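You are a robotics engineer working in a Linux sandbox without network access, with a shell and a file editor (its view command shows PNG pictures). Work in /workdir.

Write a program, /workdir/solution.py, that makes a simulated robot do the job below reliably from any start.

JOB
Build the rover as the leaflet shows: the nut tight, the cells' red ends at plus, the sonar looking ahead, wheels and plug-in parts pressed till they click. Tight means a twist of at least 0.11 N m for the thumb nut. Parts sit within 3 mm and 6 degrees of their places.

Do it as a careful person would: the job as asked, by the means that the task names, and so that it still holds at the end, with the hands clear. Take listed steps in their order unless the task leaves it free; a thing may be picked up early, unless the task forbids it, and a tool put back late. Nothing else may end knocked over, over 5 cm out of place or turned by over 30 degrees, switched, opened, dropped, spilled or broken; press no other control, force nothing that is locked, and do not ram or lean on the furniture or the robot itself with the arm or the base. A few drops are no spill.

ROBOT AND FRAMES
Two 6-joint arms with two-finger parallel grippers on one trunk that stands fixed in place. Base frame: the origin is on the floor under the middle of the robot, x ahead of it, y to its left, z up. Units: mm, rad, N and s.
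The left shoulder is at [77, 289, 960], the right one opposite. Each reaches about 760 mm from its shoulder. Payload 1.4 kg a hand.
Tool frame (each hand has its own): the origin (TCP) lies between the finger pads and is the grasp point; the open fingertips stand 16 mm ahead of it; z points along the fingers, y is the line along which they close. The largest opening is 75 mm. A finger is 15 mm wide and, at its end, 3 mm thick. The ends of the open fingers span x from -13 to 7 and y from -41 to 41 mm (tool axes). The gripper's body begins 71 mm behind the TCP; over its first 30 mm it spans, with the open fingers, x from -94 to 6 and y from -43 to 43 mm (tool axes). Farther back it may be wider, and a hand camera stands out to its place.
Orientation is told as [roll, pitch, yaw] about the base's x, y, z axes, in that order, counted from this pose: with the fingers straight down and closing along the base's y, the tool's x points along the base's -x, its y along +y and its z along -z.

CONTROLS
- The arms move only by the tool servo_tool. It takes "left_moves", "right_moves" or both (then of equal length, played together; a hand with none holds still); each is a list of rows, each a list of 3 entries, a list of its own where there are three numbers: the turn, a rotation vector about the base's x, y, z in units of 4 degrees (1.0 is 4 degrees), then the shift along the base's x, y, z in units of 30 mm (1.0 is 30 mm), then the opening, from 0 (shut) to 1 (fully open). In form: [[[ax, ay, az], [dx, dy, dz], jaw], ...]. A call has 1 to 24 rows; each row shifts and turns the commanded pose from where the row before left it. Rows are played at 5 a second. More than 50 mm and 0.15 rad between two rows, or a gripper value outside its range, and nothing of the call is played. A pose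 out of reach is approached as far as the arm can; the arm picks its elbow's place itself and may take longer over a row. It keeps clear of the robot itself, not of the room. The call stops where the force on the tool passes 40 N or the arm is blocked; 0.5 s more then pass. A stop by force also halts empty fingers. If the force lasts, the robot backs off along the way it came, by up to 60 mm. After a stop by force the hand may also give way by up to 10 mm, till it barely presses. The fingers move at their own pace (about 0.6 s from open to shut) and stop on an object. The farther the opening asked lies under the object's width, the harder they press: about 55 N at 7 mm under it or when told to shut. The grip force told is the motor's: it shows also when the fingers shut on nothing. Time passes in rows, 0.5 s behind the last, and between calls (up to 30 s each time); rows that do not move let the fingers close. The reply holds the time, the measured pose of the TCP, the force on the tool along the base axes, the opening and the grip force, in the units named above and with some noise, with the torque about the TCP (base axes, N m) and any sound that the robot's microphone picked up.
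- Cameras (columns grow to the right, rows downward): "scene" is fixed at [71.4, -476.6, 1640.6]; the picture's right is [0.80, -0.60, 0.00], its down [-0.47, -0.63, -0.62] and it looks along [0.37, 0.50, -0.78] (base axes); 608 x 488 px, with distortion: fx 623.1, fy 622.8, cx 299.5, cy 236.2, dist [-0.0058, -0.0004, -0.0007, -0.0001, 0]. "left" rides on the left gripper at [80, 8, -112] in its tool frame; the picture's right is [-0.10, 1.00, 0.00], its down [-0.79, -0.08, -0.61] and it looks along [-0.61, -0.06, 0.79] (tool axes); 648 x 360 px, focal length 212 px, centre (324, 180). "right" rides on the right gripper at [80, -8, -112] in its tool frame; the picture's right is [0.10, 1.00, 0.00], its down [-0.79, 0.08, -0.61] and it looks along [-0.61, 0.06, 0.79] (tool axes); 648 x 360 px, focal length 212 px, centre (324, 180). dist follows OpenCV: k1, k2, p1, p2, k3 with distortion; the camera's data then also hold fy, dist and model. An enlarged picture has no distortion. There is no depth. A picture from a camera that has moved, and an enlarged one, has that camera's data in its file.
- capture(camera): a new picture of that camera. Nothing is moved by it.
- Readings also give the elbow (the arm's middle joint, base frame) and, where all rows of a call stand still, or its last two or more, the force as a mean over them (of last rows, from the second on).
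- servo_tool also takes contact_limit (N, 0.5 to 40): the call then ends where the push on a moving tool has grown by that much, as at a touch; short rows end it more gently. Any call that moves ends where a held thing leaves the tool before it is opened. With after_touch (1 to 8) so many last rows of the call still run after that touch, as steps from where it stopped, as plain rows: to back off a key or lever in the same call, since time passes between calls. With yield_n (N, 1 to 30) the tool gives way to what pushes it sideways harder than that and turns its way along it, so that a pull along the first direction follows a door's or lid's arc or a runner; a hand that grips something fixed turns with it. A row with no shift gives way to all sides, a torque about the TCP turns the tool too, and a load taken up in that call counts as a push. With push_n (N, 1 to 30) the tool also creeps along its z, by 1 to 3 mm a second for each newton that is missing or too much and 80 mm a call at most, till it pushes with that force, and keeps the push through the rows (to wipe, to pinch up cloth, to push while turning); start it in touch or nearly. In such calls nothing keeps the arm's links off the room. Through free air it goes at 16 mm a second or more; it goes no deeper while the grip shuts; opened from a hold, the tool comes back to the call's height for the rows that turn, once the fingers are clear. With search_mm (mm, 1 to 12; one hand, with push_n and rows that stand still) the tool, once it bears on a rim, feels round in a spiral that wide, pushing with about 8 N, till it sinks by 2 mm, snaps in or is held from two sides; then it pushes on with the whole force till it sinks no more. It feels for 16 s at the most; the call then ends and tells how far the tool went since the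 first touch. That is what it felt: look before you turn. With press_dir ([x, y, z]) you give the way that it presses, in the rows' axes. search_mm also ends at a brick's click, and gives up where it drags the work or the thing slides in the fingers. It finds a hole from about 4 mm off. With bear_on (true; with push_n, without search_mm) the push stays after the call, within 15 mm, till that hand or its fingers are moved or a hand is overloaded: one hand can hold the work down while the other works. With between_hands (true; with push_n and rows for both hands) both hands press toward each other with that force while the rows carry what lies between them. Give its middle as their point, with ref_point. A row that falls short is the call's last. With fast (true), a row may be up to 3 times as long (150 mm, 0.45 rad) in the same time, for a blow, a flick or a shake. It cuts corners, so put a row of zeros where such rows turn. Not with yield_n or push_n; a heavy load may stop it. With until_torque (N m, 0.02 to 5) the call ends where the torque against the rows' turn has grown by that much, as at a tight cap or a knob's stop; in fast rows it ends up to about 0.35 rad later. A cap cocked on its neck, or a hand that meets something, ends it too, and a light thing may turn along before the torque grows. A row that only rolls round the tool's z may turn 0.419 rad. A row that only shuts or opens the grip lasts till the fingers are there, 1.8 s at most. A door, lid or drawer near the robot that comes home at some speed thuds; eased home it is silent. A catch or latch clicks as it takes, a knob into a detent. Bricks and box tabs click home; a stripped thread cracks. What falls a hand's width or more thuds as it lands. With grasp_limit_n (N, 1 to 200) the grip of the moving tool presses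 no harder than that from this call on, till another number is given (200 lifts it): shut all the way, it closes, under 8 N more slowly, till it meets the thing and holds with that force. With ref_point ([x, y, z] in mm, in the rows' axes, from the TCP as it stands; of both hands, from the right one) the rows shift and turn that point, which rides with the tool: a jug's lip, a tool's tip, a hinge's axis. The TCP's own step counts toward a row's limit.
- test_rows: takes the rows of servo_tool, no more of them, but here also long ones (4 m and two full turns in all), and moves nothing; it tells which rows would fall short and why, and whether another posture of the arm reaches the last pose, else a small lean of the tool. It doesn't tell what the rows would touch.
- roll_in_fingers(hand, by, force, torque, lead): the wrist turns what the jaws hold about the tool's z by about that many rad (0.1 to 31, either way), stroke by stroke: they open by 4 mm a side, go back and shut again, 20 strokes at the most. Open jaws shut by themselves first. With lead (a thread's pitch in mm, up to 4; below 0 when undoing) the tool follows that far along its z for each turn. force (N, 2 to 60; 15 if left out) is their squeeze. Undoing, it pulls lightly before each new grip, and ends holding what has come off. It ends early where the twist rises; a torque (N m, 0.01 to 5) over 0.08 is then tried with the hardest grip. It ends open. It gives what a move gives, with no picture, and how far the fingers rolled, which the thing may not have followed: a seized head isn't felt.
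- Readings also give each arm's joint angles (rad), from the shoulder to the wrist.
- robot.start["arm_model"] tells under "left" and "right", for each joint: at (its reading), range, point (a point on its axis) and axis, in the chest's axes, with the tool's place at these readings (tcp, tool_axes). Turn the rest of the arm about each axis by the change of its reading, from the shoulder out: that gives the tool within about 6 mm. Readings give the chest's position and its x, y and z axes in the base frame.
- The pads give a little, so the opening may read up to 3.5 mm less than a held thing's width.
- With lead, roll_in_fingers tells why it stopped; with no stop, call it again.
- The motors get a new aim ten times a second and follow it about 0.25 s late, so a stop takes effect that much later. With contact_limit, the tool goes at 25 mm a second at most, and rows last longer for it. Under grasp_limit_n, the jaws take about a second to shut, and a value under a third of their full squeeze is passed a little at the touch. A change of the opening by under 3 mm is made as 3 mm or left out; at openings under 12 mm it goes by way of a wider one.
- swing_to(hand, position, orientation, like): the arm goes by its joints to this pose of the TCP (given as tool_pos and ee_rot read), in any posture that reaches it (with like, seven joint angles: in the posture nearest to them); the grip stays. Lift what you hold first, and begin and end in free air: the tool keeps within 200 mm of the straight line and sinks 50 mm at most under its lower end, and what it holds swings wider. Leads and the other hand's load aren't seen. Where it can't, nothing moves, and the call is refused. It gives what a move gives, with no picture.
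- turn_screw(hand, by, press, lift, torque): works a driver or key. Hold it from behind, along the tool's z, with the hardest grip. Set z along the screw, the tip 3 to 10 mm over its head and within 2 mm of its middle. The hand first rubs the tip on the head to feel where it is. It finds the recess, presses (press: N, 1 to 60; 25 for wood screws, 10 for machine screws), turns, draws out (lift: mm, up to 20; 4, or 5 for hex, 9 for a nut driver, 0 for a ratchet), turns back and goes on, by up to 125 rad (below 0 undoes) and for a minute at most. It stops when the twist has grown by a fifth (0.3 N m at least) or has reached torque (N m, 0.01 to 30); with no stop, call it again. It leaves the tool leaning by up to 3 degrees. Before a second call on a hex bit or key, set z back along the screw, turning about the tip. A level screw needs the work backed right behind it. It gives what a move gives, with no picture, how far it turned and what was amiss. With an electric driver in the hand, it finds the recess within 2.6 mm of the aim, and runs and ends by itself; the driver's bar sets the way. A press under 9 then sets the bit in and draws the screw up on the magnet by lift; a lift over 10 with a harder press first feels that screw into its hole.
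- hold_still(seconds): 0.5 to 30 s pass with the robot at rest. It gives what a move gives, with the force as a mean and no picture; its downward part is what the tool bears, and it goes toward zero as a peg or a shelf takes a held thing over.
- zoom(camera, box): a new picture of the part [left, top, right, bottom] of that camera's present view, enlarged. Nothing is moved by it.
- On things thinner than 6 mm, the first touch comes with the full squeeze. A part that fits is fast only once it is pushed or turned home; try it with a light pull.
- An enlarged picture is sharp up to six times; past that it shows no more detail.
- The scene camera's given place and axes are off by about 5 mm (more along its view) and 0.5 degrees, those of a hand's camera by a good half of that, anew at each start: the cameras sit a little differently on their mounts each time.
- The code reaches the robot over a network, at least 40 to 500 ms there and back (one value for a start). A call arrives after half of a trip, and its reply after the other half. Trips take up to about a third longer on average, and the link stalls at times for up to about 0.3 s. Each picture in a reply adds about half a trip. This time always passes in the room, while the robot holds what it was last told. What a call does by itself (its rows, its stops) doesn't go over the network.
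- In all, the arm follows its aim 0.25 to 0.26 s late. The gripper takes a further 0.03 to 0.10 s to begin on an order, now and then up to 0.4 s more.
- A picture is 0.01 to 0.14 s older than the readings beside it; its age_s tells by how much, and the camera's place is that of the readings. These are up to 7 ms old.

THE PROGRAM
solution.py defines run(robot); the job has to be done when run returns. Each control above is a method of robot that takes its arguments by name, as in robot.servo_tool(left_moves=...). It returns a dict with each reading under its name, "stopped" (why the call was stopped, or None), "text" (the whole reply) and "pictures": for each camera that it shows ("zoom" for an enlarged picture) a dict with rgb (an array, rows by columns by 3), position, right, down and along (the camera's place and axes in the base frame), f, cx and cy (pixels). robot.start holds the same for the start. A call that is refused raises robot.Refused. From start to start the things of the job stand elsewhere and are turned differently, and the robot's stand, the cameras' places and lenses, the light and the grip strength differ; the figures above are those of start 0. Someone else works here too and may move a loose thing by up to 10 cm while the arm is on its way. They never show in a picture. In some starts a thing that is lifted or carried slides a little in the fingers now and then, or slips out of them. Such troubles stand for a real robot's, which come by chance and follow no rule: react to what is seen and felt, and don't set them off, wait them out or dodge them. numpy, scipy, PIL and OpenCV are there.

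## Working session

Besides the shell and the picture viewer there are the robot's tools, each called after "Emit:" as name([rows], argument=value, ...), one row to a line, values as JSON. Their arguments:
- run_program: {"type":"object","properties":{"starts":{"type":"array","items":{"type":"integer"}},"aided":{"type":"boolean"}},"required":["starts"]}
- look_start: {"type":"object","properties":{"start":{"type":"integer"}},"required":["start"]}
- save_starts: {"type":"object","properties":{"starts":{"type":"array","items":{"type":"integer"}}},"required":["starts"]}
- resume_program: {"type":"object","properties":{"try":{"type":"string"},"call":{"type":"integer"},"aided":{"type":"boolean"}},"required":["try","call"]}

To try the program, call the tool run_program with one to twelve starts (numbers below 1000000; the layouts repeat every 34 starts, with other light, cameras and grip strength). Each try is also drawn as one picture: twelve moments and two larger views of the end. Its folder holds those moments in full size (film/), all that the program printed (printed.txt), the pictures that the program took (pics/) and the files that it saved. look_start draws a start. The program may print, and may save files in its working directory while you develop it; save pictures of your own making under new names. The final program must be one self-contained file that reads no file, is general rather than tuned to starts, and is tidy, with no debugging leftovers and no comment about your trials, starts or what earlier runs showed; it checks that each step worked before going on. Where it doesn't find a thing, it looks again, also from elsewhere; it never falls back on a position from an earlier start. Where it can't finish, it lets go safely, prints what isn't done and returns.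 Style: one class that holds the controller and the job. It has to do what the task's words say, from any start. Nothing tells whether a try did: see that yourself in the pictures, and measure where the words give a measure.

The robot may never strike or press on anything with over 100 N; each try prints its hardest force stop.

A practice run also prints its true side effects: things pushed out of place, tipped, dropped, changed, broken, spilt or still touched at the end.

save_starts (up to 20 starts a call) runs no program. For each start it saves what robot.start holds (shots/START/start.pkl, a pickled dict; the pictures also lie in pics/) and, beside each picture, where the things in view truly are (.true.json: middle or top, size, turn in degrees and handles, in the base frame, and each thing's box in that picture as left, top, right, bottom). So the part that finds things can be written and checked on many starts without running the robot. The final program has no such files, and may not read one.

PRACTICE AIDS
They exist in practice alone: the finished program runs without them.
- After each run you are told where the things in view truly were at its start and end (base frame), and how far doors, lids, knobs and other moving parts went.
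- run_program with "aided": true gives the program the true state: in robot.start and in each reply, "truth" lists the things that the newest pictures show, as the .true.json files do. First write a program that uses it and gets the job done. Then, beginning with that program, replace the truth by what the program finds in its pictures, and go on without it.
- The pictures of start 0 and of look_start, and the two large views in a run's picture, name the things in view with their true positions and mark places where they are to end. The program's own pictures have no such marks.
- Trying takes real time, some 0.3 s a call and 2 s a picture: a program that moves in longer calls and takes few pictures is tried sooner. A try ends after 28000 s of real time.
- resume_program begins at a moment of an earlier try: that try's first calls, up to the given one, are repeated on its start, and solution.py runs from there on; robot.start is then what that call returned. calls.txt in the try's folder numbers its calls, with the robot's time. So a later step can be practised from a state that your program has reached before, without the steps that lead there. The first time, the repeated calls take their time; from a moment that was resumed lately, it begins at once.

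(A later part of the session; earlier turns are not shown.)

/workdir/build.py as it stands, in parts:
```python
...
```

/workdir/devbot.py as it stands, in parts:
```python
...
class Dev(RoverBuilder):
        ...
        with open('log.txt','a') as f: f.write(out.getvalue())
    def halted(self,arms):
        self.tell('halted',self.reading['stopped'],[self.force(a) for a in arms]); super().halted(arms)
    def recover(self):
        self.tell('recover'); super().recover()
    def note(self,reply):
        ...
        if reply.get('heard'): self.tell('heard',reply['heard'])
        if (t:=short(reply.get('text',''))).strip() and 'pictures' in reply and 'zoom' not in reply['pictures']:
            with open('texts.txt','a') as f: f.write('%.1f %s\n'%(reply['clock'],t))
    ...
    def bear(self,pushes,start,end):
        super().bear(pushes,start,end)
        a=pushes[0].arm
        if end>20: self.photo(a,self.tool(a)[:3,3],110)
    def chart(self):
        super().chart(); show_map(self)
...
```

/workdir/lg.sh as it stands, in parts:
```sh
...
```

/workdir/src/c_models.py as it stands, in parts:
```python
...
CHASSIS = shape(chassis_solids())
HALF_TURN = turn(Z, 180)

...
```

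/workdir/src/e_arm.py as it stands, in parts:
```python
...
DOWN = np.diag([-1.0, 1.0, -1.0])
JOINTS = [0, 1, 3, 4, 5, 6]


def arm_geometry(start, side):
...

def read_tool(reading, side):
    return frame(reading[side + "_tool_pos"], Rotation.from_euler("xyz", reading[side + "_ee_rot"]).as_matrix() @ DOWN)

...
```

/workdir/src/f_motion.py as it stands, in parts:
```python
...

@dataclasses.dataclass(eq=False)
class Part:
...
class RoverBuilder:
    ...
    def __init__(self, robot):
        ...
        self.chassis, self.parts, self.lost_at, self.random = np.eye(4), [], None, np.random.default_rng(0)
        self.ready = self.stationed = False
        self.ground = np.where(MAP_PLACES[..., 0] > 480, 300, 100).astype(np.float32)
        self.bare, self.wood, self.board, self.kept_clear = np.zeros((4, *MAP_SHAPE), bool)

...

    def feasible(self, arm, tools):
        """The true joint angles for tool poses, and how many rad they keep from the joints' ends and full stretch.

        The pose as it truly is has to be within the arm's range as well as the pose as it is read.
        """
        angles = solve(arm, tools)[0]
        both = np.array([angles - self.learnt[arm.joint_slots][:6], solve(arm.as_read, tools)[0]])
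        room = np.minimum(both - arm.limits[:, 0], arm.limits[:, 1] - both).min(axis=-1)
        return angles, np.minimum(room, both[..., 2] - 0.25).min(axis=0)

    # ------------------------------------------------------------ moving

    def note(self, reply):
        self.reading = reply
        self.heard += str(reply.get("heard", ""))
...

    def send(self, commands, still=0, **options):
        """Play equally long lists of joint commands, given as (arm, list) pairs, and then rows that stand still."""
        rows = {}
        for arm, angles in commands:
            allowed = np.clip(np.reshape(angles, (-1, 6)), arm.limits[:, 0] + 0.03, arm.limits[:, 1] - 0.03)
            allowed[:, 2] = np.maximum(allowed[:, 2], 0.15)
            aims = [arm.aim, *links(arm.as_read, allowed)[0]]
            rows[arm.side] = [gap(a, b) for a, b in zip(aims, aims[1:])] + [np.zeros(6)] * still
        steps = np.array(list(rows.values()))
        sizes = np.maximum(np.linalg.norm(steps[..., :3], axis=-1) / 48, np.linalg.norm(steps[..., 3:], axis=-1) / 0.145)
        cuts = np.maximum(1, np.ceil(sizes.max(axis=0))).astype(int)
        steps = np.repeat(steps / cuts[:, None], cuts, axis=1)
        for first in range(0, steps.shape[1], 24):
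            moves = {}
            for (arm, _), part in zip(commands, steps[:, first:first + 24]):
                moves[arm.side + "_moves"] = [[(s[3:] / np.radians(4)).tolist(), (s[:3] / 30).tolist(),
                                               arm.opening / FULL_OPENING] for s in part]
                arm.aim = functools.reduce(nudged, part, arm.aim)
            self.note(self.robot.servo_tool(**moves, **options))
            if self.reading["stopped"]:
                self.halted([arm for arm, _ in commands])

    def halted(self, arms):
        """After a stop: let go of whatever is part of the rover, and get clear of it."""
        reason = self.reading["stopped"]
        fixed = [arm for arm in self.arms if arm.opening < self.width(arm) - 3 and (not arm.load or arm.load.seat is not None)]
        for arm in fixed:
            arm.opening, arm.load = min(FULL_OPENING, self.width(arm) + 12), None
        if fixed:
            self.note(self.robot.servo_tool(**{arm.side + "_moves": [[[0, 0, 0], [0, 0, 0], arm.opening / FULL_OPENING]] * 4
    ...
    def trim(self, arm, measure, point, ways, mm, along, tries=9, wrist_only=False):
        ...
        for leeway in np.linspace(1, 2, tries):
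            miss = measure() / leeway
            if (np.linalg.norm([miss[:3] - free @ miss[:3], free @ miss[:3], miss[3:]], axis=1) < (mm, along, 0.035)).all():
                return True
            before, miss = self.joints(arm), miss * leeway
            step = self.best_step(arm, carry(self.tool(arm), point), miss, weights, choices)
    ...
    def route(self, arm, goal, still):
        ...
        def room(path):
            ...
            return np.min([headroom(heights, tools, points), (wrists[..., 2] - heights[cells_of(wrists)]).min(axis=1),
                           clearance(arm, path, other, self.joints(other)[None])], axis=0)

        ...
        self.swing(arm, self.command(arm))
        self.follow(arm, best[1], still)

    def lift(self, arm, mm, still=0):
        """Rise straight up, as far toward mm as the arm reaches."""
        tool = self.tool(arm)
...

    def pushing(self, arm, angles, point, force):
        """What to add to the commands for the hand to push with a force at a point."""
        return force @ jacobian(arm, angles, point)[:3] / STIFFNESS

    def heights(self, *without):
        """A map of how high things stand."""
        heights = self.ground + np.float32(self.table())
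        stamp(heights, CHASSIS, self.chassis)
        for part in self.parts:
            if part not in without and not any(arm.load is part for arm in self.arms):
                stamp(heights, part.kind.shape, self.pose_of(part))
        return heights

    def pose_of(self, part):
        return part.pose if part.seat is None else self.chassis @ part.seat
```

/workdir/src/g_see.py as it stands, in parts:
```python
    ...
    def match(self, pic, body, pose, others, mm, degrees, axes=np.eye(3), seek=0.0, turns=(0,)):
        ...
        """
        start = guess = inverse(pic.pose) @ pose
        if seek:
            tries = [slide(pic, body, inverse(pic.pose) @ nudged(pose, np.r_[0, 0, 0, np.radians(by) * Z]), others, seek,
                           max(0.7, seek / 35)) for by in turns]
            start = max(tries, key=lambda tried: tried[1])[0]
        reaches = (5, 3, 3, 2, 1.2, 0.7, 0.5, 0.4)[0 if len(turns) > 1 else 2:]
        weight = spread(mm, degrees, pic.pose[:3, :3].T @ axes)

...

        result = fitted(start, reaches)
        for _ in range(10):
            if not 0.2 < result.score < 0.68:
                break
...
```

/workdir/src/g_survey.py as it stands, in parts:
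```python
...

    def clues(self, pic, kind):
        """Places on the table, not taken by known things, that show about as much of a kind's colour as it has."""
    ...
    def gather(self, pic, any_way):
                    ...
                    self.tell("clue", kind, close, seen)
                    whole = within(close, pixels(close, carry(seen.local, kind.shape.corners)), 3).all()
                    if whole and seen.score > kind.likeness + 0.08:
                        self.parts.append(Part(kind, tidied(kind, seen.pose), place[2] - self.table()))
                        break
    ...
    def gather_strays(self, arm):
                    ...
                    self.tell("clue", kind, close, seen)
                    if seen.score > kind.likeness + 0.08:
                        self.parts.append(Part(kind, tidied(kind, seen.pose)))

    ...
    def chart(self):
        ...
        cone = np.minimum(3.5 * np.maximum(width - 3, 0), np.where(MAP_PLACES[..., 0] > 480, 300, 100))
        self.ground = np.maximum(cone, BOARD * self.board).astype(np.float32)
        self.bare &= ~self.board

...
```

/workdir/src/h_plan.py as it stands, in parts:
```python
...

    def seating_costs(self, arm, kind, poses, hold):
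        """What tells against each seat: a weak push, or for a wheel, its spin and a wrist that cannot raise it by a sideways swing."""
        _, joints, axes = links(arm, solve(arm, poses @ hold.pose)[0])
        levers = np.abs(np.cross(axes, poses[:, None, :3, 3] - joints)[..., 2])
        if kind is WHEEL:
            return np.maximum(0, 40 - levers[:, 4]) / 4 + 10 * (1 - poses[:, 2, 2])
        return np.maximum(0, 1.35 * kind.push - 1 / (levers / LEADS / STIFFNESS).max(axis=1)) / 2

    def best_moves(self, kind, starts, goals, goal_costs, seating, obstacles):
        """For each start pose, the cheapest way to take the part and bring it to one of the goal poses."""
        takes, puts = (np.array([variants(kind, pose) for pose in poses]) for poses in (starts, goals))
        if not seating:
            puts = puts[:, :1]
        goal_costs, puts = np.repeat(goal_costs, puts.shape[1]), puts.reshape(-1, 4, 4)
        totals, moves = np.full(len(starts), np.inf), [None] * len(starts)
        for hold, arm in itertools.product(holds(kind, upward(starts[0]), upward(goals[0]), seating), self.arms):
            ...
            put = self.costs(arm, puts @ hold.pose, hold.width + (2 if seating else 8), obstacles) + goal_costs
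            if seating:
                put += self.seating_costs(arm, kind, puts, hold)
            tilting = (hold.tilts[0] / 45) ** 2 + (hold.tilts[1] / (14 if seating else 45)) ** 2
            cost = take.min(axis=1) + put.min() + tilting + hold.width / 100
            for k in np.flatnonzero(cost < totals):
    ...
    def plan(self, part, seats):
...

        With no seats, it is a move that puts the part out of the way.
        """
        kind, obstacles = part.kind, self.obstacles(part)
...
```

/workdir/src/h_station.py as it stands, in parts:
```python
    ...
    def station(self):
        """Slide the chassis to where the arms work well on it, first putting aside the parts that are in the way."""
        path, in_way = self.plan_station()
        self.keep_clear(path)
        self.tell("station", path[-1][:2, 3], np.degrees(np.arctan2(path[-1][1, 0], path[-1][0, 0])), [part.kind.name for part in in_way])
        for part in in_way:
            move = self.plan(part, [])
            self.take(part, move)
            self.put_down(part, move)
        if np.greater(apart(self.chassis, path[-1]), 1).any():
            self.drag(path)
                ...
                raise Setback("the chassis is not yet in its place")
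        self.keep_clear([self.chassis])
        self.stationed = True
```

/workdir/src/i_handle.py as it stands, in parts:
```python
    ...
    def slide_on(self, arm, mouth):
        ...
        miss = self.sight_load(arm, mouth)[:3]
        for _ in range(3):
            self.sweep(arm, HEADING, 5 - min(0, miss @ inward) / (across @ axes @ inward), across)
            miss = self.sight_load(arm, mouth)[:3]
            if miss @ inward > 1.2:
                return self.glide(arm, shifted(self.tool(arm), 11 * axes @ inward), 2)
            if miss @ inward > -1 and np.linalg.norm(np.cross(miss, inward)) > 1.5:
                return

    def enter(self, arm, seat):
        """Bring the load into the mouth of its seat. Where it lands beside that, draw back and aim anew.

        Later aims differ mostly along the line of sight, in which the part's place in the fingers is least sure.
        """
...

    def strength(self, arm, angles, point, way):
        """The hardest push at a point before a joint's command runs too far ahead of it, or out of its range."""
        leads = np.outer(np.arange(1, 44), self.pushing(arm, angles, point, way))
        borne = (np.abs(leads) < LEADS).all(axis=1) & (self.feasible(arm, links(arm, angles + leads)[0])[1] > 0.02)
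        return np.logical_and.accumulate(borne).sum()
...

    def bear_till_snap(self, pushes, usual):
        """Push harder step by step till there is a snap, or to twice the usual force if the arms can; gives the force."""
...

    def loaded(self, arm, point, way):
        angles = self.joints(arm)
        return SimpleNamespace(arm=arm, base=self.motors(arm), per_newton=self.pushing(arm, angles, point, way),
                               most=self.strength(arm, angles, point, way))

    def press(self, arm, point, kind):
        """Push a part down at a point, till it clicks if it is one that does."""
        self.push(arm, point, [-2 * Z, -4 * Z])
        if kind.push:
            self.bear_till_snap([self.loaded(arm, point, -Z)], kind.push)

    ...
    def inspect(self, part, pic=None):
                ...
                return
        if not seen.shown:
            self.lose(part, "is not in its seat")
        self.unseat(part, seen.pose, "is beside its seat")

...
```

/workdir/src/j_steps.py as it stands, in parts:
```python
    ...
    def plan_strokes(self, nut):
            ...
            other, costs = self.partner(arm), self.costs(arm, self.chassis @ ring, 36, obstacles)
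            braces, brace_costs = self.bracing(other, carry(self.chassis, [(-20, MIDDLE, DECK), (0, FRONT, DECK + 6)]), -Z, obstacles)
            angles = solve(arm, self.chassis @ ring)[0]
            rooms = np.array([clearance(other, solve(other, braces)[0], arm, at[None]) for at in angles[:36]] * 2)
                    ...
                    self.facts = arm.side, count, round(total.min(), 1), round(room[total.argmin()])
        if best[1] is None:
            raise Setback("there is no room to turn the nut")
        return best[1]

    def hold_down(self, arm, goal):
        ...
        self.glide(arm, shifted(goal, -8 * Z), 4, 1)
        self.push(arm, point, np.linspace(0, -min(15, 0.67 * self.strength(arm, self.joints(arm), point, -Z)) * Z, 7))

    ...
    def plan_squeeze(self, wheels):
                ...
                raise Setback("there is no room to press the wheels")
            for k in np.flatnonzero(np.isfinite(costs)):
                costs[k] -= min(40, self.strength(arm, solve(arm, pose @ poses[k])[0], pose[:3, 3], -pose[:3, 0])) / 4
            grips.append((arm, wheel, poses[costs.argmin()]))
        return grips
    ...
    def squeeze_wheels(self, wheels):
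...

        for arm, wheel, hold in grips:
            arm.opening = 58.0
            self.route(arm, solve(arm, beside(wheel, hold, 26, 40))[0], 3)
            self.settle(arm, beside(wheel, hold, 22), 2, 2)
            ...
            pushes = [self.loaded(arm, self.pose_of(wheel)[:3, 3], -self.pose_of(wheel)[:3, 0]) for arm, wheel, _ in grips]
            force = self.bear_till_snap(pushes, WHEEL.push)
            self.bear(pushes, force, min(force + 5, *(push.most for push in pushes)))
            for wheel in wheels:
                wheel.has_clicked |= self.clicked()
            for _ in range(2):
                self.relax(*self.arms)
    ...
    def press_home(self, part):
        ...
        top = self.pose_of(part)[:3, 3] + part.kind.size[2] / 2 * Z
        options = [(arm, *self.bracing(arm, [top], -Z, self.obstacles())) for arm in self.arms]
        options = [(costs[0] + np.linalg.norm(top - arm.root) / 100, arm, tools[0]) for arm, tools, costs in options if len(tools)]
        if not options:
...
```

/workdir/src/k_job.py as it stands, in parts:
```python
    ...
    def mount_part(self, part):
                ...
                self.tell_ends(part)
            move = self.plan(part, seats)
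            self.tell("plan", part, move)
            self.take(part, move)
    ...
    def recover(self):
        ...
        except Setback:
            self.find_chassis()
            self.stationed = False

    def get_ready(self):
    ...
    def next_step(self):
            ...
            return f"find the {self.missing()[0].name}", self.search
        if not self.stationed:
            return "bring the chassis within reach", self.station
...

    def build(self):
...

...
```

```bash
cd /workdir && cat > t40.py <<'E'
from devbot import *
import json,dev
from t31 import trace
def at_call(run,call):
    """builder at the last checkpoint before a call, and that call's picture"""
    cks=sorted(glob.glob('runs/%s/ck_*.pkl'%run),key=lambda f:int(f.split('_')[-2])); ck=[f for f in cks if int(f.split('_')[-2])<call][-1]
    b=load_ck(ck); t=float([l for l in open('runs/%s/calls.txt'%run) if l.startswith('%d '%call)][0].split()[1])
    d=dev.load('runs/%s/pics/%03d_zoom.png'%(run,call)); pic=picture(d)
    T=min(trace(run),key=lambda r:abs(r[0]-t)); b.reading={'clock':t}
    for a in b.arms:
        q=T[2][a.side][5]; full=np.zeros(7); full[JOINTS]=(q-a.zero)/a.signs; b.reading[a.side+'_joint angles']=full; b.reading[a.side+'_width']=T[2][a.side][4]
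    arm=min(b.arms,key=lambda a:np.linalg.norm((b.tool(a)@b.mount(a))[:3,3]-pic.pose[:3,3]))
    pic.arm,pic.motors,pic.trend=arm,b.motors(arm),arm.trend; pic.fingers=finger_shape(round(b.width(arm),1)); b.place_camera(pic); b.chassis=T[1].astype(float)
    return b,pic
E
ls runs/062_start4/pics | grep png | tr -d '_zom.png' | sort -n | awk '$1>550 && $1<700' | tr '\n' ' '; ./lg.sh 062_start4 1000 1070 | head -30; ls runs/062_start4 | grep "^v10[0-6]"
```

```text
551 573 596 613 619 624 627 628 629 632 637 640 641 642 645 650 654 655 656 657 660 666 669 672 679 684 691 695 699 1002.5 inspect thumb nut 0.94 177 [-0.9 -0.5 -2.3 -0.3 0.5 -0.2] loose [-1.4 -0.8 -3.5] sw 0.07 d 198
CK 557 1002 mount the wheel
1002.5 plan wheel left SEAT [6. 6.] 43.0
1013.8 part wheel 0.36 502 [-0.9 -9.3 1.2 0.3 -0. 3.2] sw 0.20
1013.8 recover
CK 567 1023 find the wheel
1027.9 clue wheel 0.73 [537. 186. 766.] [-0. -0. 1.]
CK 572 1028 mount the wheel
1027.9 plan wheel left SEAT [6. 6.] 43.0
1032.5 part wheel 0.35 496 [0.2 -4.7 0.4 0.1 0. 6.1] sw 0.09
1032.5 recover
CK 580 1042 find the wheel
1046.5 clue wheel 0.81 [536. 185. 769.] [0. -0. 1.]
CK 585 1046 mount the wheel
1046.5 plan wheel left SEAT [6. 6.] 43.0
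1051.0 part wheel 0.37 500 [0.4 -4.3 0.9 0.3 0. 5.1] sw 0.16
1051.0 recover
CK 593 1060 find the wheel
1065.4 clue wheel 0.62 [280. 131. 763.] [-0. -0. 1.]
1065.4 clue wheel 0.15 [271. 142. 750.] [1. -0. -0.]
1065.4 clue wheel 0.74 [536. 186. 769.] [-0. 0. 1.]
CK 599 1065 mount the wheel
1065.4 plan wheel left [375. 23.] [6. 6.] 16.0
v1002_inspect.jpg
v1013_part.jpg
v1027_wheel_0.73.jpg
v1032_part.jpg
v1046_wheel_0.81.jpg
v1051_part.jpg
v1065_wheel_0.15.jpg
v1065_wheel_0.62.jpg
v1065_wheel_0.74.jpg
```

```bash
cd /workdir && python3 mont.py tmp/m.png 2 600 runs/062_start4/v1013_part.jpg runs/062_start4/v1027_wheel_0.73.jpg runs/062_start4/v1051_part.jpg runs/062_start4/v1065_wheel_0.62.jpg; grep -n "10[01][0-9]\.\|105[01]\." runs/062_start4/calls.txt | grep zoom | tr '\n' ' '
```

```text
557:557 1002.6 s zoom 562:562 1014.0 s zoom 588:588 1051.2 s zoom 
```

View /workdir/tmp/m.png

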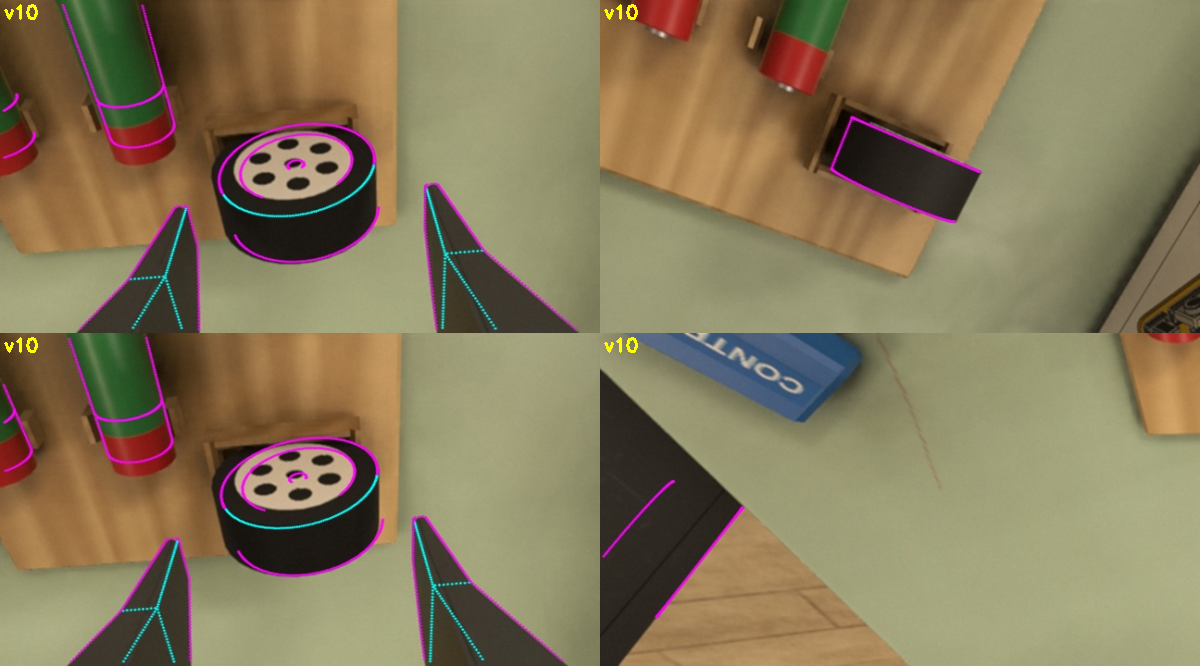

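```bash
cd /workdir && cat src/d_wtints.py && sed -n 1,78p src/b_shapes.py | grep -n "def \|PALETTE\|PAINT" ; ./lg.sh 061_start1 1750 2100 | grep -v "miss\|bear\| part " | head -30
```

```text
# How each paint differs from the table in red over green and yellow over blue, the leeway, and its range of brightness.
TINTS = {
    "table": (0.0, 0.0, 0.06, -1.1, 0.5), "wood": (0.27, 0.32, 0.13, -1.2, 0.4), "black": (0.11, -0.06, 0.09, -4, -0.6),
    "cream": (0.13, -0.02, 0.085, -0.6, 1), "gold": (0.35, 1.0, 0.42, -1.3, 1), "red": (1.05, 0.45, 0.42, -2, 1),
    "orange": (0.85, 1.05, 0.4, -1.5, 1), "green": (-0.55, 0.1, 0.28, -2, 1), "blue": (-0.38, -0.72, 0.3, -1.6, 1),
    "sky": (-0.72, -1.0, 0.36, -1.8, 1), "purple": (0.26, -0.5, 0.23, -1.6, 1),
}


def tints(pic):
    """Red over green, yellow over blue, and brightness, as logarithms."""
    level = np.log(cv2.GaussianBlur(pic.rgb, (0, 0), 1.0) + 6)
    return level @ np.float32([[1, 0.5, 1 / 3], [-1, 0.5, 1 / 3], [0, -1, 1 / 3]])


def commonest_tint(samples, start):
    for radius in (0.09, 0.06, 0.04, 0.04):
        near = samples[np.linalg.norm(samples[:, :2] - start[:2], axis=1) < radius]
        start = np.median(near, axis=0) if len(near) > 50 else start
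    return start


def painted(pic, paint):
    """Which pixels have a paint's colour."""
    if not hasattr(pic, "tints"):
        pic.tints = tints(pic)
        pic.tints -= commonest_tint(pic.tints[::4, ::4].reshape(-1, 3), pic.arm.table_tint).astype(np.float32)
    red, yellow, leeway, dark, bright = TINTS[paint]
    level = pic.tints[..., 2]
    return (np.hypot(pic.tints[..., 0] - red, pic.tints[..., 1] - yellow) < leeway) & (level > dark) & (level < bright)


def on_plane(pic, uv, height):
    """Where the rays through pixels meet a level plane."""
    rays = rays_at(pic, uv) @ pic.pose[:3, :3].T
    return pic.pose[:3, 3] + rays * (height - pic.pose[2, 3]) / np.minimum(rays[..., 2:], -1e-3)


def blobs(pic, mask, height, bridge_mm):
    """The patches of a mask, largest first, each as its points on a level plane and the area that it shows in mm²."""
    n = 2 * round(bridge_mm * pic.f / (pic.pose[2, 3] - height) / 2) + 1
    mask = cv2.morphologyEx(mask.astype(np.uint8), cv2.MORPH_OPEN, np.ones((2, 2), np.uint8))
    count, labels, stats, _ = cv2.connectedComponentsWithStats(cv2.morphologyEx(mask, cv2.MORPH_CLOSE, np.ones((n, n), np.uint8)))
    found = []
    for k in 1 + np.flatnonzero(stats[1:, cv2.CC_STAT_AREA] >= 10):
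        uv = np.argwhere(labels == k)[:, ::-1] + 0.5
        points = on_plane(pic, uv, height)
        depth = carry(inverse(pic.pose), points)[:, 2]
        found.append((points, np.sum((depth / pic.f) ** 2 * rays_at(pic, uv)[:, 2])))
    return sorted(found, key=lambda blob: -blob[1])
4:PAINTS = {
10:PAINT = {name: i for i, name in enumerate(PAINTS)}
11:PALETTE = np.array(list(PAINTS.values()), float)
14:def block(size, at=(0, 0, 0), bevel=0.0):
20:def lathe(profile, at=(0, 0, 0), axis=2, sides=32):
28:def plate(width, length, radius, low, high):
34:def shape(solids, spacing=0.8):
42:        paints.append(PAINT[paint])
49:                    facts = np.r_[unit(b - a), faces[i, :3], faces[j, :3], PAINT[paint]]
62:def cast(world, eye, rays):
64:    depth, paint = np.full(len(rays), np.inf), np.full(len(rays), PAINT["table"])
CK 935 1758 mount the line sensor
1758.5 recover
CK 939 1770 mount the line sensor
1770.1 recover
CK 943 1782 mount the line sensor
1782.5 recover
CK 947 1794 mount the line sensor
```

```bash
cd /workdir && cat > /tmp/e.py <<'E'
from ed import *
sub('e_arm.py','''def read_tool(''','''def off_platform(arm, angles):
    """How far the hand and wrist keep from the platform on which the arms stand."""
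    centres, radii = spheres(arm, angles)
    centres[..., 1] = np.abs(centres[..., 1])
    return np.delete(np.linalg.norm(np.maximum(0, centres - PLATFORM), axis=-1) - radii, np.s_[9:15], axis=-1).min(axis=-1)


def read_tool(''','JOINTS = [0, 1, 3, 4, 5, 6]\n','JOINTS = [0, 1, 3, 4, 5, 6]\nPLATFORM = np.array([150.0, 400.0, 893.0])\n')
func('f_motion.py','feasible','''
    def feasible(self, arm, tools):
        """The true joint angles for tool poses, and how many rad they keep from the joints' ends, full stretch and the platform.

        The pose as it truly is has to be within the arm's range as well as the pose as it is read.
        """
        angles = solve(arm, tools)[0]
        both = np.array([angles - self.learnt[arm.joint_slots][:6], solve(arm.as_read, tools)[0]])
        room = np.minimum(both - arm.limits[:, 0], arm.limits[:, 1] - both).min(axis=-1)
        room = np.minimum(room, both[..., 2] - 0.25).min(axis=0)
        near = (room > -0.1) & (tools[..., 0, 3] < PLATFORM[0] + 330)
        room[near] = np.minimum(room[near], (off_platform(arm.as_read, both[:, near]).min(axis=0) - 18) / 100)
        return angles, room
''')
func('f_motion.py','send','''
    def send(self, commands, still=0, **options):
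        """Play equally long lists of joint commands, given as (arm, list) pairs, and then rows that stand still."""
        rows, gaps = [], [np.inf]
        for arm, angles in commands:
            allowed = np.clip(np.reshape(angles, (-1, 6)), arm.limits[:, 0] + 0.03, arm.limits[:, 1] - 0.03)
            allowed[:, 2] = np.maximum(allowed[:, 2], 0.15)
            aims, other = [arm.aim, *links(arm.as_read, allowed)[0]], self.partner(arm)
            rows.append([gap(a, b) for a, b in zip(aims, aims[1:])] + [np.zeros(6)] * still)
            gaps += [*off_platform(arm.as_read, allowed),
                     *clearance(arm.as_read, allowed, other.as_read, np.array([self.motors(other), self.command(other)]))]
        steps = np.array(rows)
        sizes = np.maximum(np.linalg.norm(steps[..., :3], axis=-1) / 48, np.linalg.norm(steps[..., 3:], axis=-1) / 0.145)
        cuts = np.maximum(1, np.ceil(sizes.max(axis=0))).astype(int)
        steps = np.repeat(steps / cuts[:, None], cuts, axis=1)
        for first in range(0, steps.shape[1], 24):
            parts = list(zip((arm for arm, _ in commands), steps[:, first:first + 24]))
            moves = {arm.side + "_moves": [[(s[3:] / np.radians(4)).tolist(), (s[:3] / 30).tolist(), arm.opening / FULL_OPENING]
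                                           for s in part] for arm, part in parts}
            # A row that falls short would leave the commanded pose unknown.
            if min(gaps) < 22 and "fall short" in self.robot.test_rows(**moves)["text"]:
                self.tell("cramped", round(min(gaps)))
                raise Cramped("the arm would come too near the robot itself")
            for arm, part in parts:
                arm.aim = functools.reduce(nudged, part, arm.aim)
            self.note(self.robot.servo_tool(**moves, **options))
            if self.reading["stopped"]:
                self.halted([arm for arm, _ in commands], self.reading["stopped"])
''')
sub('f_motion.py','''    def halted(self, arms):
        """After a stop: let go of whatever is part of the rover, and get clear of it."""
        reason = self.reading["stopped"]
''','''    def halted(self, arms, reason):
        """After a stop: let go of whatever is part of the rover, and get clear of it."""
''','''@dataclasses.dataclass(eq=False)''','''class Cramped(Setback):
    """A move that was not begun, as the robot itself is in its way."""


@dataclasses.dataclass(eq=False)''',
'''            miss = measure() / leeway
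''','''            miss = measure() / leeway
            if np.linalg.norm(miss[:3]) > 40:
                self.halted([arm], "the arm does not follow its commands")
''','''                           clearance(arm, path, other, self.joints(other)[None])], axis=0)''','''                           clearance(arm, path, other, self.joints(other)[None]) - 12, off_platform(arm, path) - 12], axis=0)''',
'''        self.follow(arm, best[1], still)
''','''        self.follow(arm, best[1], still)
        if still and np.abs(self.command(arm) - self.motors(arm)).max() > 0.1:
            self.halted([arm], "the arm did not get where it was sent")
''','''        self.ready = self.stationed = False
''','''        self.ready, self.bearable, self.tries = False, -1.0, 0
''')
func('f_motion.py','pushing','''
    def pushing(self, arm, angles, point, force):
        """What to add to the commands for the hand to push with a force at a point."""
        return force @ jacobian(arm, angles, point)[:3] / STIFFNESS

    def strength(self, arm, angles, points, way):
        """For postures, the hardest push at a point that can be given for a moment, and the hardest that can be kept up.

        The robot takes itself for blocked where a joint lags too far, or where the tool still does at the end of a call.
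        """
        tools, joints, axes = links(arm, angles)
        per_newton = np.cross(axes, points[..., None, :] - joints) @ way / STIFFNESS
        leads = np.arange(1, 44)[:, None] * per_newton[..., None, :]
        aims = links(arm, angles[..., None, :] + leads)[0]
        brief = (np.abs(leads) < LEADS).all(axis=-1) & (self.feasible(arm, aims)[1] > 0.02)
        lasting = brief & (np.linalg.norm(aims[..., :3, 3] - tools[..., None, :3, 3], axis=-1) < 90)
        return np.logical_and.accumulate([brief, lasting], axis=-1).sum(axis=-1)
''')
func('i_handle.py','strength','')
func('i_handle.py','bear','''
    def bear(self, pushes, start, peak):
        """Raise the force of each push from start to a peak, and ease it off to one that can be kept up; gives that."""
        end = min(peak, *(push.lasting for push in pushes))
        ramp = np.r_[np.linspace(start, peak, int(abs(peak - start) / 3) + 2)[1:], [peak] * 3, np.linspace(peak, end, 4)[1:] if end < peak else []]
        self.send([(push.arm, push.base + np.outer(ramp, push.per_newton)) for push in pushes])
        self.tell("bear", peak, end, [round(np.linalg.norm(self.force(push.arm))) for push in pushes])
        return end
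''')
func('i_handle.py','bear_till_snap','''
    def bear_till_snap(self, pushes, usual, beyond=0):
        """Push harder step by step till there is a snap, and so much beyond; at most twice the usual force, if the arms can."""
        force, most = 4, min(2 * usual, *(push.most for push in pushes))
        with contextlib.suppress(Cramped):
            for peak in (*range(usual // 2, most, 3), most):
                force = self.bear(pushes, force, peak)
                if self.clicked():
                    return beyond and self.bear(pushes, force, min(peak + beyond, most))
''')
func('i_handle.py','loaded','''
    def loaded(self, arm, point, way):
        angles = self.joints(arm)
        most, lasting = self.strength(arm, angles, point, way)
        return SimpleNamespace(arm=arm, base=self.motors(arm), per_newton=self.pushing(arm, angles, point, way),
                               most=most, lasting=lasting)
''')
sub('i_handle.py','''        if kind.push:
            self.bear_till_snap''','''        if kind.push and not self.clicked():
            self.bear_till_snap''')
sub('i_handle.py','''        for _ in range(3):
            self.sweep(arm, HEADING, 5 - min(0, miss @ inward) / (across @ axes @ inward), across)
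            miss = self.sight_load(arm, mouth)[:3]
            if miss @ inward > 1.2:
                return self.glide(arm, shifted(self.tool(arm), 11 * axes @ inward), 2)
            if miss @ inward > -1 and np.linalg.norm(np.cross(miss, inward)) > 1.5:
                return
''','''        for _ in range(3):
            if miss @ inward < 0:
                self.sweep(arm, HEADING, 4 - miss @ inward / (across @ axes @ inward), across)
            else:
                side = np.cross(Z, axes @ inward)
                self.push(arm, point, [1.5 * axes @ inward + np.cos(a) * side + np.sin(a) * Z for a in range(10)] + [axes @ inward])
            miss = self.sight_load(arm, mouth)[:3]
            if miss @ inward > 1.4:
                return self.glide(arm, shifted(self.tool(arm), (12.5 - miss @ inward) * axes @ inward), 2)
            if miss @ inward > -1 and np.linalg.norm(np.cross(miss, inward)) > 1.5:
                return
''')
sub('j_steps.py','''-min(15, 0.67 * self.strength(arm, self.joints(arm), point, -Z)) * Z, 7))''','''-min(15, 0.7 * self.loaded(arm, point, -Z).lasting) * Z, 7))''',
'''            for k in np.flatnonzero(np.isfinite(costs)):
                costs[k] -= min(40, self.strength(arm, solve(arm, pose @ poses[k])[0], pose[:3, 3], -pose[:3, 0])) / 4
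''','''            most, lasting = self.strength(arm, solve(arm, pose @ poses)[0], pose[:3, 3], -pose[:3, 0])
            costs -= np.minimum(40, most) / 4 + lasting / 20 + self.whim(len(costs))
''','''        for arm, wheel, hold in grips:
            arm.opening = 58.0
''','''        self.route(self.arms[1], self.arms[1].home, 0)
        for arm, wheel, hold in grips:
            arm.opening = 58.0
''','''            force = self.bear_till_snap(pushes, WHEEL.push)
            self.bear(pushes, force, min(force + 5, *(push.most for push in pushes)))
            for wheel in wheels:
                wheel.has_clicked |= self.clicked()
''','''            try:
                self.bear_till_snap(pushes, WHEEL.push, 8)
            finally:
                for wheel in wheels:
                    wheel.has_clicked |= self.clicked()
''','''            braces, brace_costs = self.bracing(other, carry(self.chassis, [(-20, MIDDLE, DECK), (0, FRONT, DECK + 6)]), -Z, obstacles)
''','''            braces, brace_costs = self.bracing(other, carry(self.chassis, [(-20, MIDDLE, DECK), (0, FRONT, DECK + 6)]), obstacles, 18)
''','''self.bracing(arm, [top], -Z, self.obstacles())''','''self.bracing(arm, [top], self.obstacles(), 1.35 * part.kind.push)''',
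'''(costs[0] + np.linalg.norm(top - arm.root) / 100, arm, tools[0])''','''(costs[0], arm, tools[0])''')
func('j_steps.py','bracing','''
    def bracing(self, arm, points, obstacles, force):
        """Tool poses for shut fingers to press down with a force at one of the points, with their costs, best first."""
        turns = np.array(list(itertools.product(range(0, 360, 20), (0, 15, 30, 45, 55, 65), range(0, 360, 30))))
        axes = Rotation.from_euler("ZYZ", turns, degrees=True).as_matrix() @ DOWN
        tips = np.array([frame(point, a) for point in points for a in axes])
        costs = self.costs(arm, frame(12 * Z) @ tips @ frame(-TIP), 0, obstacles) + 3 * (1 + tips[:, 2, 2])
        best = np.argsort(costs)[:min(400, np.isfinite(costs).sum())]
        tools = tips[best] @ frame(-TIP)
        most = self.strength(arm, solve(arm, tools)[0], tips[best, :3, 3], -Z)[0]
        costs = costs[best] + np.maximum(0, force - most) / 2 + self.whim(len(best))
        return tools[np.argsort(costs)], np.sort(costs)
''')
func('h_plan.py','seating_costs','''
    def seating_costs(self, arm, kind, poses, hold):
        """What tells against each seat: a weak push; for a wheel, its spin, a slant sweep and a wrist that cannot raise it."""
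        angles, places = solve(arm, poses @ hold.pose)[0], poses[:, :3, 3]
        if kind is WHEEL:
            _, joints, axes = links(arm, angles)
            ways = np.cross(axes, places[:, None] - joints)
            slant = np.sum(unit(ways[:, HEADING]) * poses[:, :3, 0], axis=1)
            return np.maximum(0, 40 - np.abs(ways[:, 4, 2])) / 4 + 10 * (1 - poses[:, 2, 2]) + 4 * (1 - slant ** 2)
        return np.maximum(0, 1.35 * kind.push - self.strength(arm, angles, places, -Z)[0]) / 2 if kind.push else 0

    def whim(self, count=None):
        """Something to add to costs, so that a step that has failed is tried another way."""
        return 0.6 * self.tries * self.random.random(count)
''')
sub('h_plan.py','''            if seating:
                put += self.seating_costs(arm, kind, puts, hold)
''','''            if seating and (good := np.isfinite(put)).any():
                put[good] += self.seating_costs(arm, kind, puts[good], hold)
''','tilting + hold.width / 100','tilting + hold.width / 100 + self.whim()',
'''        if best[1] is None:
            raise Setback(f"there is no way to take the {kind.name}")
''','','''        With no seats, it is a move that puts the part out of the way.
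''','''        With no seats, it is a move that puts the part out of the way. Where there is no such move, it is None.
''')
sub('h_station.py','''            move = self.plan(part, [])
            self.take(part, move)
            self.put_down(part, move)
''','''            if move := self.plan(part, []):
                self.take(part, move)
                self.put_down(part, move)
''','''        self.keep_clear([self.chassis])
        self.stationed = True
''','''        self.keep_clear([self.chassis])
        self.bearable = self.awkwardness(self.chassis[None])[0] + 2.5
''','''        path, in_way = self.plan_station()
''','''        path, in_way = self.plan_station() if self.tries < 4 else ([self.chassis], [])
''')
sub('k_job.py','''            move = self.plan(part, seats)
''','''            if not (move := self.plan(part, seats)):
                self.lose(part, "cannot be taken as it was seen to lie")
''','''            self.find_chassis()
            self.stationed = False
''','''            self.find_chassis()
''','''        if not self.stationed:
''','''        if self.awkwardness(self.chassis[None])[0] > self.bearable:
''')
func('k_job.py','build','''
    def build(self):
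        """Work through the leaflet. After a setback the step is tried anew, with the chassis put right if it fails again."""
        setbacks, patience, shaken = collections.Counter(), 36, False
        while step := self.next_step():
            words, call = step
            self.heard, self.tries = "", setbacks[words]
            held_fast = [part for part in self.parts if part.fast and part.kind.push]
            if self.tries > 6 or not patience:
                break
            try:
                if shaken and self.ready:
                    self.recover()
                else:
                    self.tell("step", words)
                    call()
                    del setbacks[words]
                shaken = False
            except Setback as setback:
                print(f"Setback ({words}): {setback}.")
                self.tell("setback", setback)
                setbacks[words], patience, shaken = self.tries + 1, patience - 1, not shaken
                if self.tries % 2:
                    self.bearable = -1.0
            for part in held_fast if "pop" in self.heard else ():
                part.fast = False
        self.retire()
        print(f"Not done: {step[0]}, and what follows that in the leaflet." if step else "The rover is built.")
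''')
sub('g_see.py','''        start = guess = inverse(pic.pose) @ pose
        if seek:
            tries = [slide(pic, body, inverse(pic.pose) @ nudged(pose, np.r_[0, 0, 0, np.radians(by) * Z]), others, seek,
                           max(0.7, seek / 35)) for by in turns]
            start = max(tries, key=lambda tried: tried[1])[0]
''','''        guess = inverse(pic.pose) @ pose
        starts = [guess]
        if seek:
            tries = [slide(pic, body, inverse(pic.pose) @ nudged(pose, np.r_[0, 0, 0, np.radians(by) * Z]), others, seek,
                           max(0.7, seek / 35)) for by in turns]
            starts = [start for start, _ in sorted(tries, key=lambda tried: -tried[1])]
''','''        result = fitted(start, reaches)
        for _ in range(10):
''','''        result = fitted(starts[0], reaches)
        for start in starts[1:3]:
            if result.score < 0.68:
                result = max(result, fitted(start, reaches), key=lambda tried: tried.mark)
        for _ in range(10):
''')
sub('g_survey.py','''                    whole = within(close, pixels(close, carry(seen.local, kind.shape.corners)), 3).all()
                    if whole and seen.score > kind.likeness + 0.08:
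''','''                    if self.convinces(close, kind, seen):
''','''                    if seen.score > kind.likeness + 0.08:
                        self.parts.append(Part(kind, tidied(kind, seen.pose)))''','''                    if self.convinces(close, kind, seen):
                        self.parts.append(Part(kind, tidied(kind, seen.pose)))''',
'''    def clues(self''','''    def convinces(self, pic, kind, seen):
        """Whether a fit shows a whole part, with its outline and, as a shadow has not, its colour."""
        if seen.score < kind.likeness + 0.08 or not within(pic, pixels(pic, carry(seen.local, kind.shape.corners)), 3).all():
            return False
        points = carry(seen.local, self.random.uniform(-0.45, 0.45, (400, 3)) * kind.size)
        paints = cast([(kind.shape, seen.local), *self.scenery(pic)], np.zeros(3), unit(points))[1]
        u, v = pixels(pic, points[paints == PAINT[kind.paint]]).astype(int).clip(0, pic.size - 1).T
        self.tell("colour", kind.name, len(u), round(painted(pic, kind.paint)[v, u].sum() / max(1, len(u)), 2))
        return painted(pic, kind.paint)[v, u].sum() >= 0.15 * len(u)

    def clues(self''','''        self.ground = np.maximum(cone, BOARD * self.board).astype(np.float32)
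''','''        for part in self.parts:
            if part.kind is WHEEL and part.floor == BOARD and part.seat is None:
                stamp(self.frames, WHEEL_FRAME, frame((*part.pose[:2, 3], BOARD), part.pose[:3, :3]))
        self.ground = np.max([cone, BOARD * self.board, self.frames], axis=0).astype(np.float32)
''')
sub('f_motion.py','''        self.bare, self.wood,''','''        self.frames = np.zeros(MAP_SHAPE, np.float32)
        self.bare, self.wood,''')
sub('c_models.py','HALF_TURN = turn(Z, 180)','WHEEL_FRAME = SimpleNamespace(bodies=[block((26, 52, 16))])\nHALF_TURN = turn(Z, 180)')
sub('i_handle.py','''        if not seen.shown:
            self.lose(part, "is not in its seat")
''','''        if not seen.shown:
            self.lose(part, "is not in its seat")
''')
E
PYTHONPATH=. python3 /tmp/e.py && python3 build.py && python3 chk.py; grep -n "stationed" src/*.py t14.py; cat t14.py
```

```text
unused blobs count
unused tell args
never used RoverBuilder
never used __init__
never used build
from devbot import *
import pickle,time,sys
class R:
    start=pickle.load(open('shots/0/start.pkl','rb'))
for s in map(int,sys.argv[1:]):
    t0=time.time(); b=Dev(R); from_truth(b,all_truth(s)); b.bare[cells_of(np.array([250,0]))[0]:cells_of(np.array([720,0]))[0],150:650]=True; b.bare&=b.ground<1
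    path,W=b.plan_station(); b.keep_clear(path); out=['%d %s %d'%(s,path[-1][:2,3],np.degrees(np.arctan2(path[-1][1,0],path[-1][0,0])))]
    try:
        for p in W: p.pose=b.plan(p,[]).goal; out.append('-'+p.kind.name[-4:])
        arm,hold,pp=b.plan_drag(path); out.append('drag %s %d/%d'%(arm.side[0],len(pp),len(path)))
    except Setback as e: out.append(str(e).upper())
    b.chassis=path[-1]; b.keep_clear([b.chassis])
    for k in LEAFLET_ORDER:
        for p in sorted([p for p in b.parts if p.kind is k],key=lambda p:p.pose[0,3]):
            seats=[x for x in k.seats if not any(q.seat is not None and q.kind is k and apart(q.seat,x)[0]<5 for q in b.parts)]; o=k.name[-3:]+':'; t=time.time()
            if k is WHEEL: seats=[x@frame(axes=turn(X,d)) for x in seats for d in (0,-15,15)]
            try:
                for _ in range(6):
                    m=b.plan(p,seats); o+=m.arm.side[0]
                    if m.seating:
                        p.seat=min(k.seats,key=lambda l:apart(l,inverse(b.chassis)@m.goal)[0]); o+='%d'%m.hold.tilts[1] if m.hold.tilts[1]>12 else ''
                        if k.push:
                            st=b.strength(m.arm,solve(m.arm,m.goal@m.hold.pose)[0],m.goal[:3,3],-Z); o+='<%d>'%st if st<35 else ''
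                        break
                    p.pose=m.goal; p.floor=0.
            except Setback: o+='FAIL'; p.seat=min(k.seats,key=lambda l:apart(l,seats[0])[0])
            if len(o)>5: out.append(o+('(%.0fs)'%(time.time()-t) if time.time()-t>8 else ''))
        if k is NUT:
            try: b.plan_strokes(p); out.append('[%d %d]'%(b.facts[1],b.facts[3]))
            except Setback: out.append('NOSTROKE')
        if k is WHEEL:
            try: out.append(str([int(b.strength(a,solve(a,b.pose_of(w)@h)[0],b.pose_of(w)[:3,3],-b.pose_of(w)[:3,0])) for a,w,h in b.plan_squeeze([p for p in b.parts if p.kind is k])]))
            except Setback: out.append('NOSQUEEZE')
    print(*out,'%.0fs'%(time.time()-t0),flush=True)
```

```bash
cd /workdir && cat > /tmp/e.py <<'E'
from ed import *
sub('k_job.py','patience - 1, not shaken','patience - 1, True')
import re
s=open('t14.py').read()
s=s.replace("m=b.plan(p,seats); o+=","m=b.plan(p,seats)\n                    if not m: raise Setback()\n                    o+=").replace("m.goal[:3,3],-Z); o+=","m.goal[:3,3],-Z)[0]; o+=").replace("-b.pose_of(w)[:3,0])) for","-b.pose_of(w)[:3,0])[0]) for")
s=s.replace("for p in W: p.pose=b.plan(p,[]).goal; out","for p in W: m=b.plan(p,[]); p.pose=m.goal if m else p.pose; out")
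open('t14.py','w').write(s)
s=open('devbot.py').read()
s=s.replace("""    def halted(self,arms):
        self.tell('halted',self.reading['stopped'],[self.force(a) for a in arms]); super().halted(arms)
""","""    def halted(self,arms,reason):
        self.tell('halted',reason,[self.force(a) for a in arms]); super().halted(arms,reason)
    def match(self,pic,body,pose,others,*a,**k):
        r=super().match(pic,body,pose,others,*a,**k)
        import sys; who=sys._getframe(2).f_code.co_name if sys._getframe(1).f_code.co_name=='sought' else sys._getframe(1).f_code.co_name
        if r.score<0.55 and who in('see_part','see_seated','see_chassis'):
            nm=lambda x:next((n for n,v in FIXED.items() if getattr(v,'shape',v) is x),None) or self.width(pic.arm)
            d=slim(pic); d.pop('tints',0); d['rgb']=cv2.imencode('.png',d['rgb'])[1]
            pickle.dump((d,nm(body),pose,[(nm(x),p) for x,p in others],a,k,r.score),open('m%06.1f_%s.pkl'%(self.reading['clock'],who),'wb'))
        return r
""").replace("""        super().bear(pushes,start,end)
        a=pushes[0].arm
        if end>20: self.photo(a,self.tool(a)[:3,3],110)
""","""        r=super().bear(pushes,start,end)
        a=pushes[0].arm
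        if end>20: self.photo(a,self.tool(a)[:3,3],110)
        return r
""")
open('devbot.py','w').write(s)
E
PYTHONPATH=. python3 /tmp/e.py && python3 build.py && python3 chk.py; export OMP_NUM_THREADS=1; (timeout 550 python3 t14.py 1 3 5 > /tmp/a.txt 2>&1 & timeout 550 python3 t14.py 25 29 22 > /tmp/b.txt 2>&1; wait); cat /tmp/a.txt /tmp/b.txt | cut -c1-400
```

```text
unused blobs count
unused tell args
never used RoverBuilder
never used __init__
never used build
1 [380. 100.] -89 -lamp -nsor drag l 12/12 tor:r18 [16 37] eel:l<31> [36, 36] ler:r<29> sor:lrl sor:ll amp:ll<30> nar:rl12 7s
3 [380. 200.] 89 drag l 18/18 nut:ll [16 63] eel:l24 eel:ll [43, 31] ell:l12 ell:l24 dio:rl sor:rl<34> sor:rll<32> amp:rrl nar:rl<33> 13s
5 [ 380. -100.] -89 -otor -nsor -ller drag r 34/34 amp:l24 nut:lr [16 37] eel:lr eel:lr<31> [36, 36] ell:l<29> ell:l18<27> sor:rlr sor:rr amp:rr<30> nar:rr12 10s
25 [380.  80.] -89 drag l 8/8 tor:r12 [16 36] eel:ll eel:ll<30> [36, 36] ler:r<31> dio:r24<34> sor:rr sor:FAIL(9s) amp:rl<30> nar:rrl12 17s
29 [ 380. -110.] -89 drag r 4/4 tor:l18 nut:rr [16 37] eel:lr eel:lr<31> [36, 36] ell:l12<28> ell:l18<27> ler:FAIL(9s) dio:FAIL(9s) sor:rlr sor:rlr amp:rlr<31> nar:rr12 30s
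22 [380. -80.] -89 -ller drag l 4/4 tor:l12 amp:l18 nut:lr [16 36] eel:lr eel:lr<30> [36, 36] ell:l<30> ell:l<28> dio:FAIL(9s) sor:rll sor:rrr amp:rrr<30> nar:rrr12 26s
```

```bash
cd /workdir && cat > mock.py <<'E'
"""blind dry run: catches plain Python errors in the motion code"""
from devbot import *
import sys,os
class Bot:
    Refused=KeyError
    def __init__(s): s.start=pickle.load(open('/workdir/shots/0/start.pkl','rb')); s.n=0; s.t=0; s.snap=False
    def reply(s):
        r=dict(s.b.reading); r.pop('pictures',0); s.t+=1; r.update(clock=s.t,stopped=None,text='',heard='snap' if s.snap else ''); s.snap=False
        for a in s.b.arms:
            q=s.b.command(a)-np.where(a.trend>0,FRICTION[1],FRICTION[0]) if not s.b.stiff else s.b.motors(a); full=np.zeros(7); full[JOINTS]=(q-a.zero)/a.signs; r[a.side+'_joint angles']=full
            r[a.side+'_width']=a.opening if a.opening>0 else s.b.wide; r[a.side+'_moment']=[0,0,0.3]
        return r
    def servo_tool(s,**k):
        assert all(len(v)<=24 for n,v in k.items() if n.endswith('moves')); return s.reply()
    def swing_to(s,**k): return s.reply()
    def test_rows(s,**k): s.n+=1; print('test_rows',sys._getframe(2).f_code.co_name,sys._getframe(3).f_code.co_name); return {'text':'every row is in reach'}
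class Mock(RoverBuilder):
    wide=0; stiff=False
    def photo(s,*a): return None
    def sight_chassis(s,*a,**k): return None
    def see_chassis(s,*a): return True
    def see_part(s,*a): return True
    def see_load(s,*a,**k): pass
    def inspect(s,p,*a): p.proud=0
    def nut_is_down(s,*a): return True
    def tell_ends(s,p): p.ends_told=True
    def take(s,p,m): s.wide=m.hold.width-1; super().take(p,m)
    def drag(s,p): s.wide=23.5; super().drag(p)
    def squeeze_wheels(s,w): s.wide=42; super().squeeze_wheels(w)
    def search(s): raise SystemExit('search')
    def bear(s,pushes,a,peak):
        s.stiff=True; s.robot.snap=peak>22; r=super().bear(pushes,a,peak); s.stiff=False; return r
    def push(s,*a): s.stiff=True; super().push(*a); s.stiff=False
    def tell(s,w,*a):
        if w in('step','station'): print(s.reading['clock'],w,*a)
for n in map(int,sys.argv[1:]):
    r=Bot(); b=r.b=Mock(r); from_truth(b,all_truth(n)); b.bare[cells_of(np.array([250,0]))[0]:cells_of(np.array([720,0]))[0],150:650]=True; b.bare&=b.ground<1; b.ready=True
    b.build()
E
OMP_NUM_THREADS=1 timeout 500 python3 mock.py 5 2>&1 | uniq -c | cut -c1-170 | tail -50
```

```text
      1 0.0 step bring the chassis within reach
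      1 0.0 station [ 380. -100.] -89.99999999999999 ['gear motor', 'line sensor', 'controller']
      1 60 step mount the gear motor
      1 79 step mount the gear motor
      1 100 step mount the motor clamp
      1 Setback (mount the motor clamp): the motor clamp does not go in.
      1 225 step mount the motor clamp
      1 Setback (mount the motor clamp): the motor clamp does not go in.
      1 313 step bring the chassis within reach
      1 313 station [ 380. -100.] -89.99999999999999 []
      1 324 step mount the motor clamp
      1 Setback (mount the motor clamp): the motor clamp does not go in.
      1 415 step mount the motor clamp
      1 Setback (mount the motor clamp): the motor clamp does not go in.
      1 510 step bring the chassis within reach
      1 510 station [ 383.01 -101.6 ] -90.6265704421018 []
      1 510 step mount the motor clamp
      1 Setback (mount the motor clamp): the motor clamp does not go in.
      1 601 step mount the motor clamp
      1 Setback (mount the motor clamp): the motor clamp does not go in.
      1 692 step bring the chassis within reach
      1 692 station [ 383.01 -101.6 ] -90.6265704421018 []
      1 692 step mount the motor clamp
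      1 Setback (mount the motor clamp): the motor clamp does not go in.
      1 Not done: mount the motor clamp, and what follows that in the leaflet.
```

```bash
cd /workdir && sed -i 's/    def search(s): raise/    def enter(s,arm,seat):\n        (s.slide_on if arm.load.kind is WHEEL else s.lower_in)(arm,shifted(seat,-arm.load.kind.travel*way_in(arm.load.kind,seat)))\n    def search(s): raise/' mock.py && (OMP_NUM_THREADS=1 timeout 500 python3 mock.py 5 2>&1 | cut -d' ' -f1-9 | uniq -c | cut -c1-170 | tail -40)
```

```text
      1 0.0 step bring the chassis within reach
      1 0.0 station [ 380. -100.] -89.99999999999999 ['gear motor', 'line
      1 60 step mount the gear motor
      1 79 step mount the gear motor
      1 100 step mount the motor clamp
      1 131 step mount the thumb nut
      1 167 step tighten the thumb nut
      1 190 step mount the wheel
      1 234 step mount the wheel
      1 274 step press the wheels home
      4 test_rows bear bear
      1 test_rows relax squeeze_wheels
      1 307 step mount the cell
      1 337 step mount the cell
      1 362 step mount the controller
      1 394 step mount the radio
      1 423 step mount the line sensor
      1 485 step mount the line sensor
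      1 528 step mount the tail lamp
      1 574 step mount the sonar
      1 The rover is built.
```

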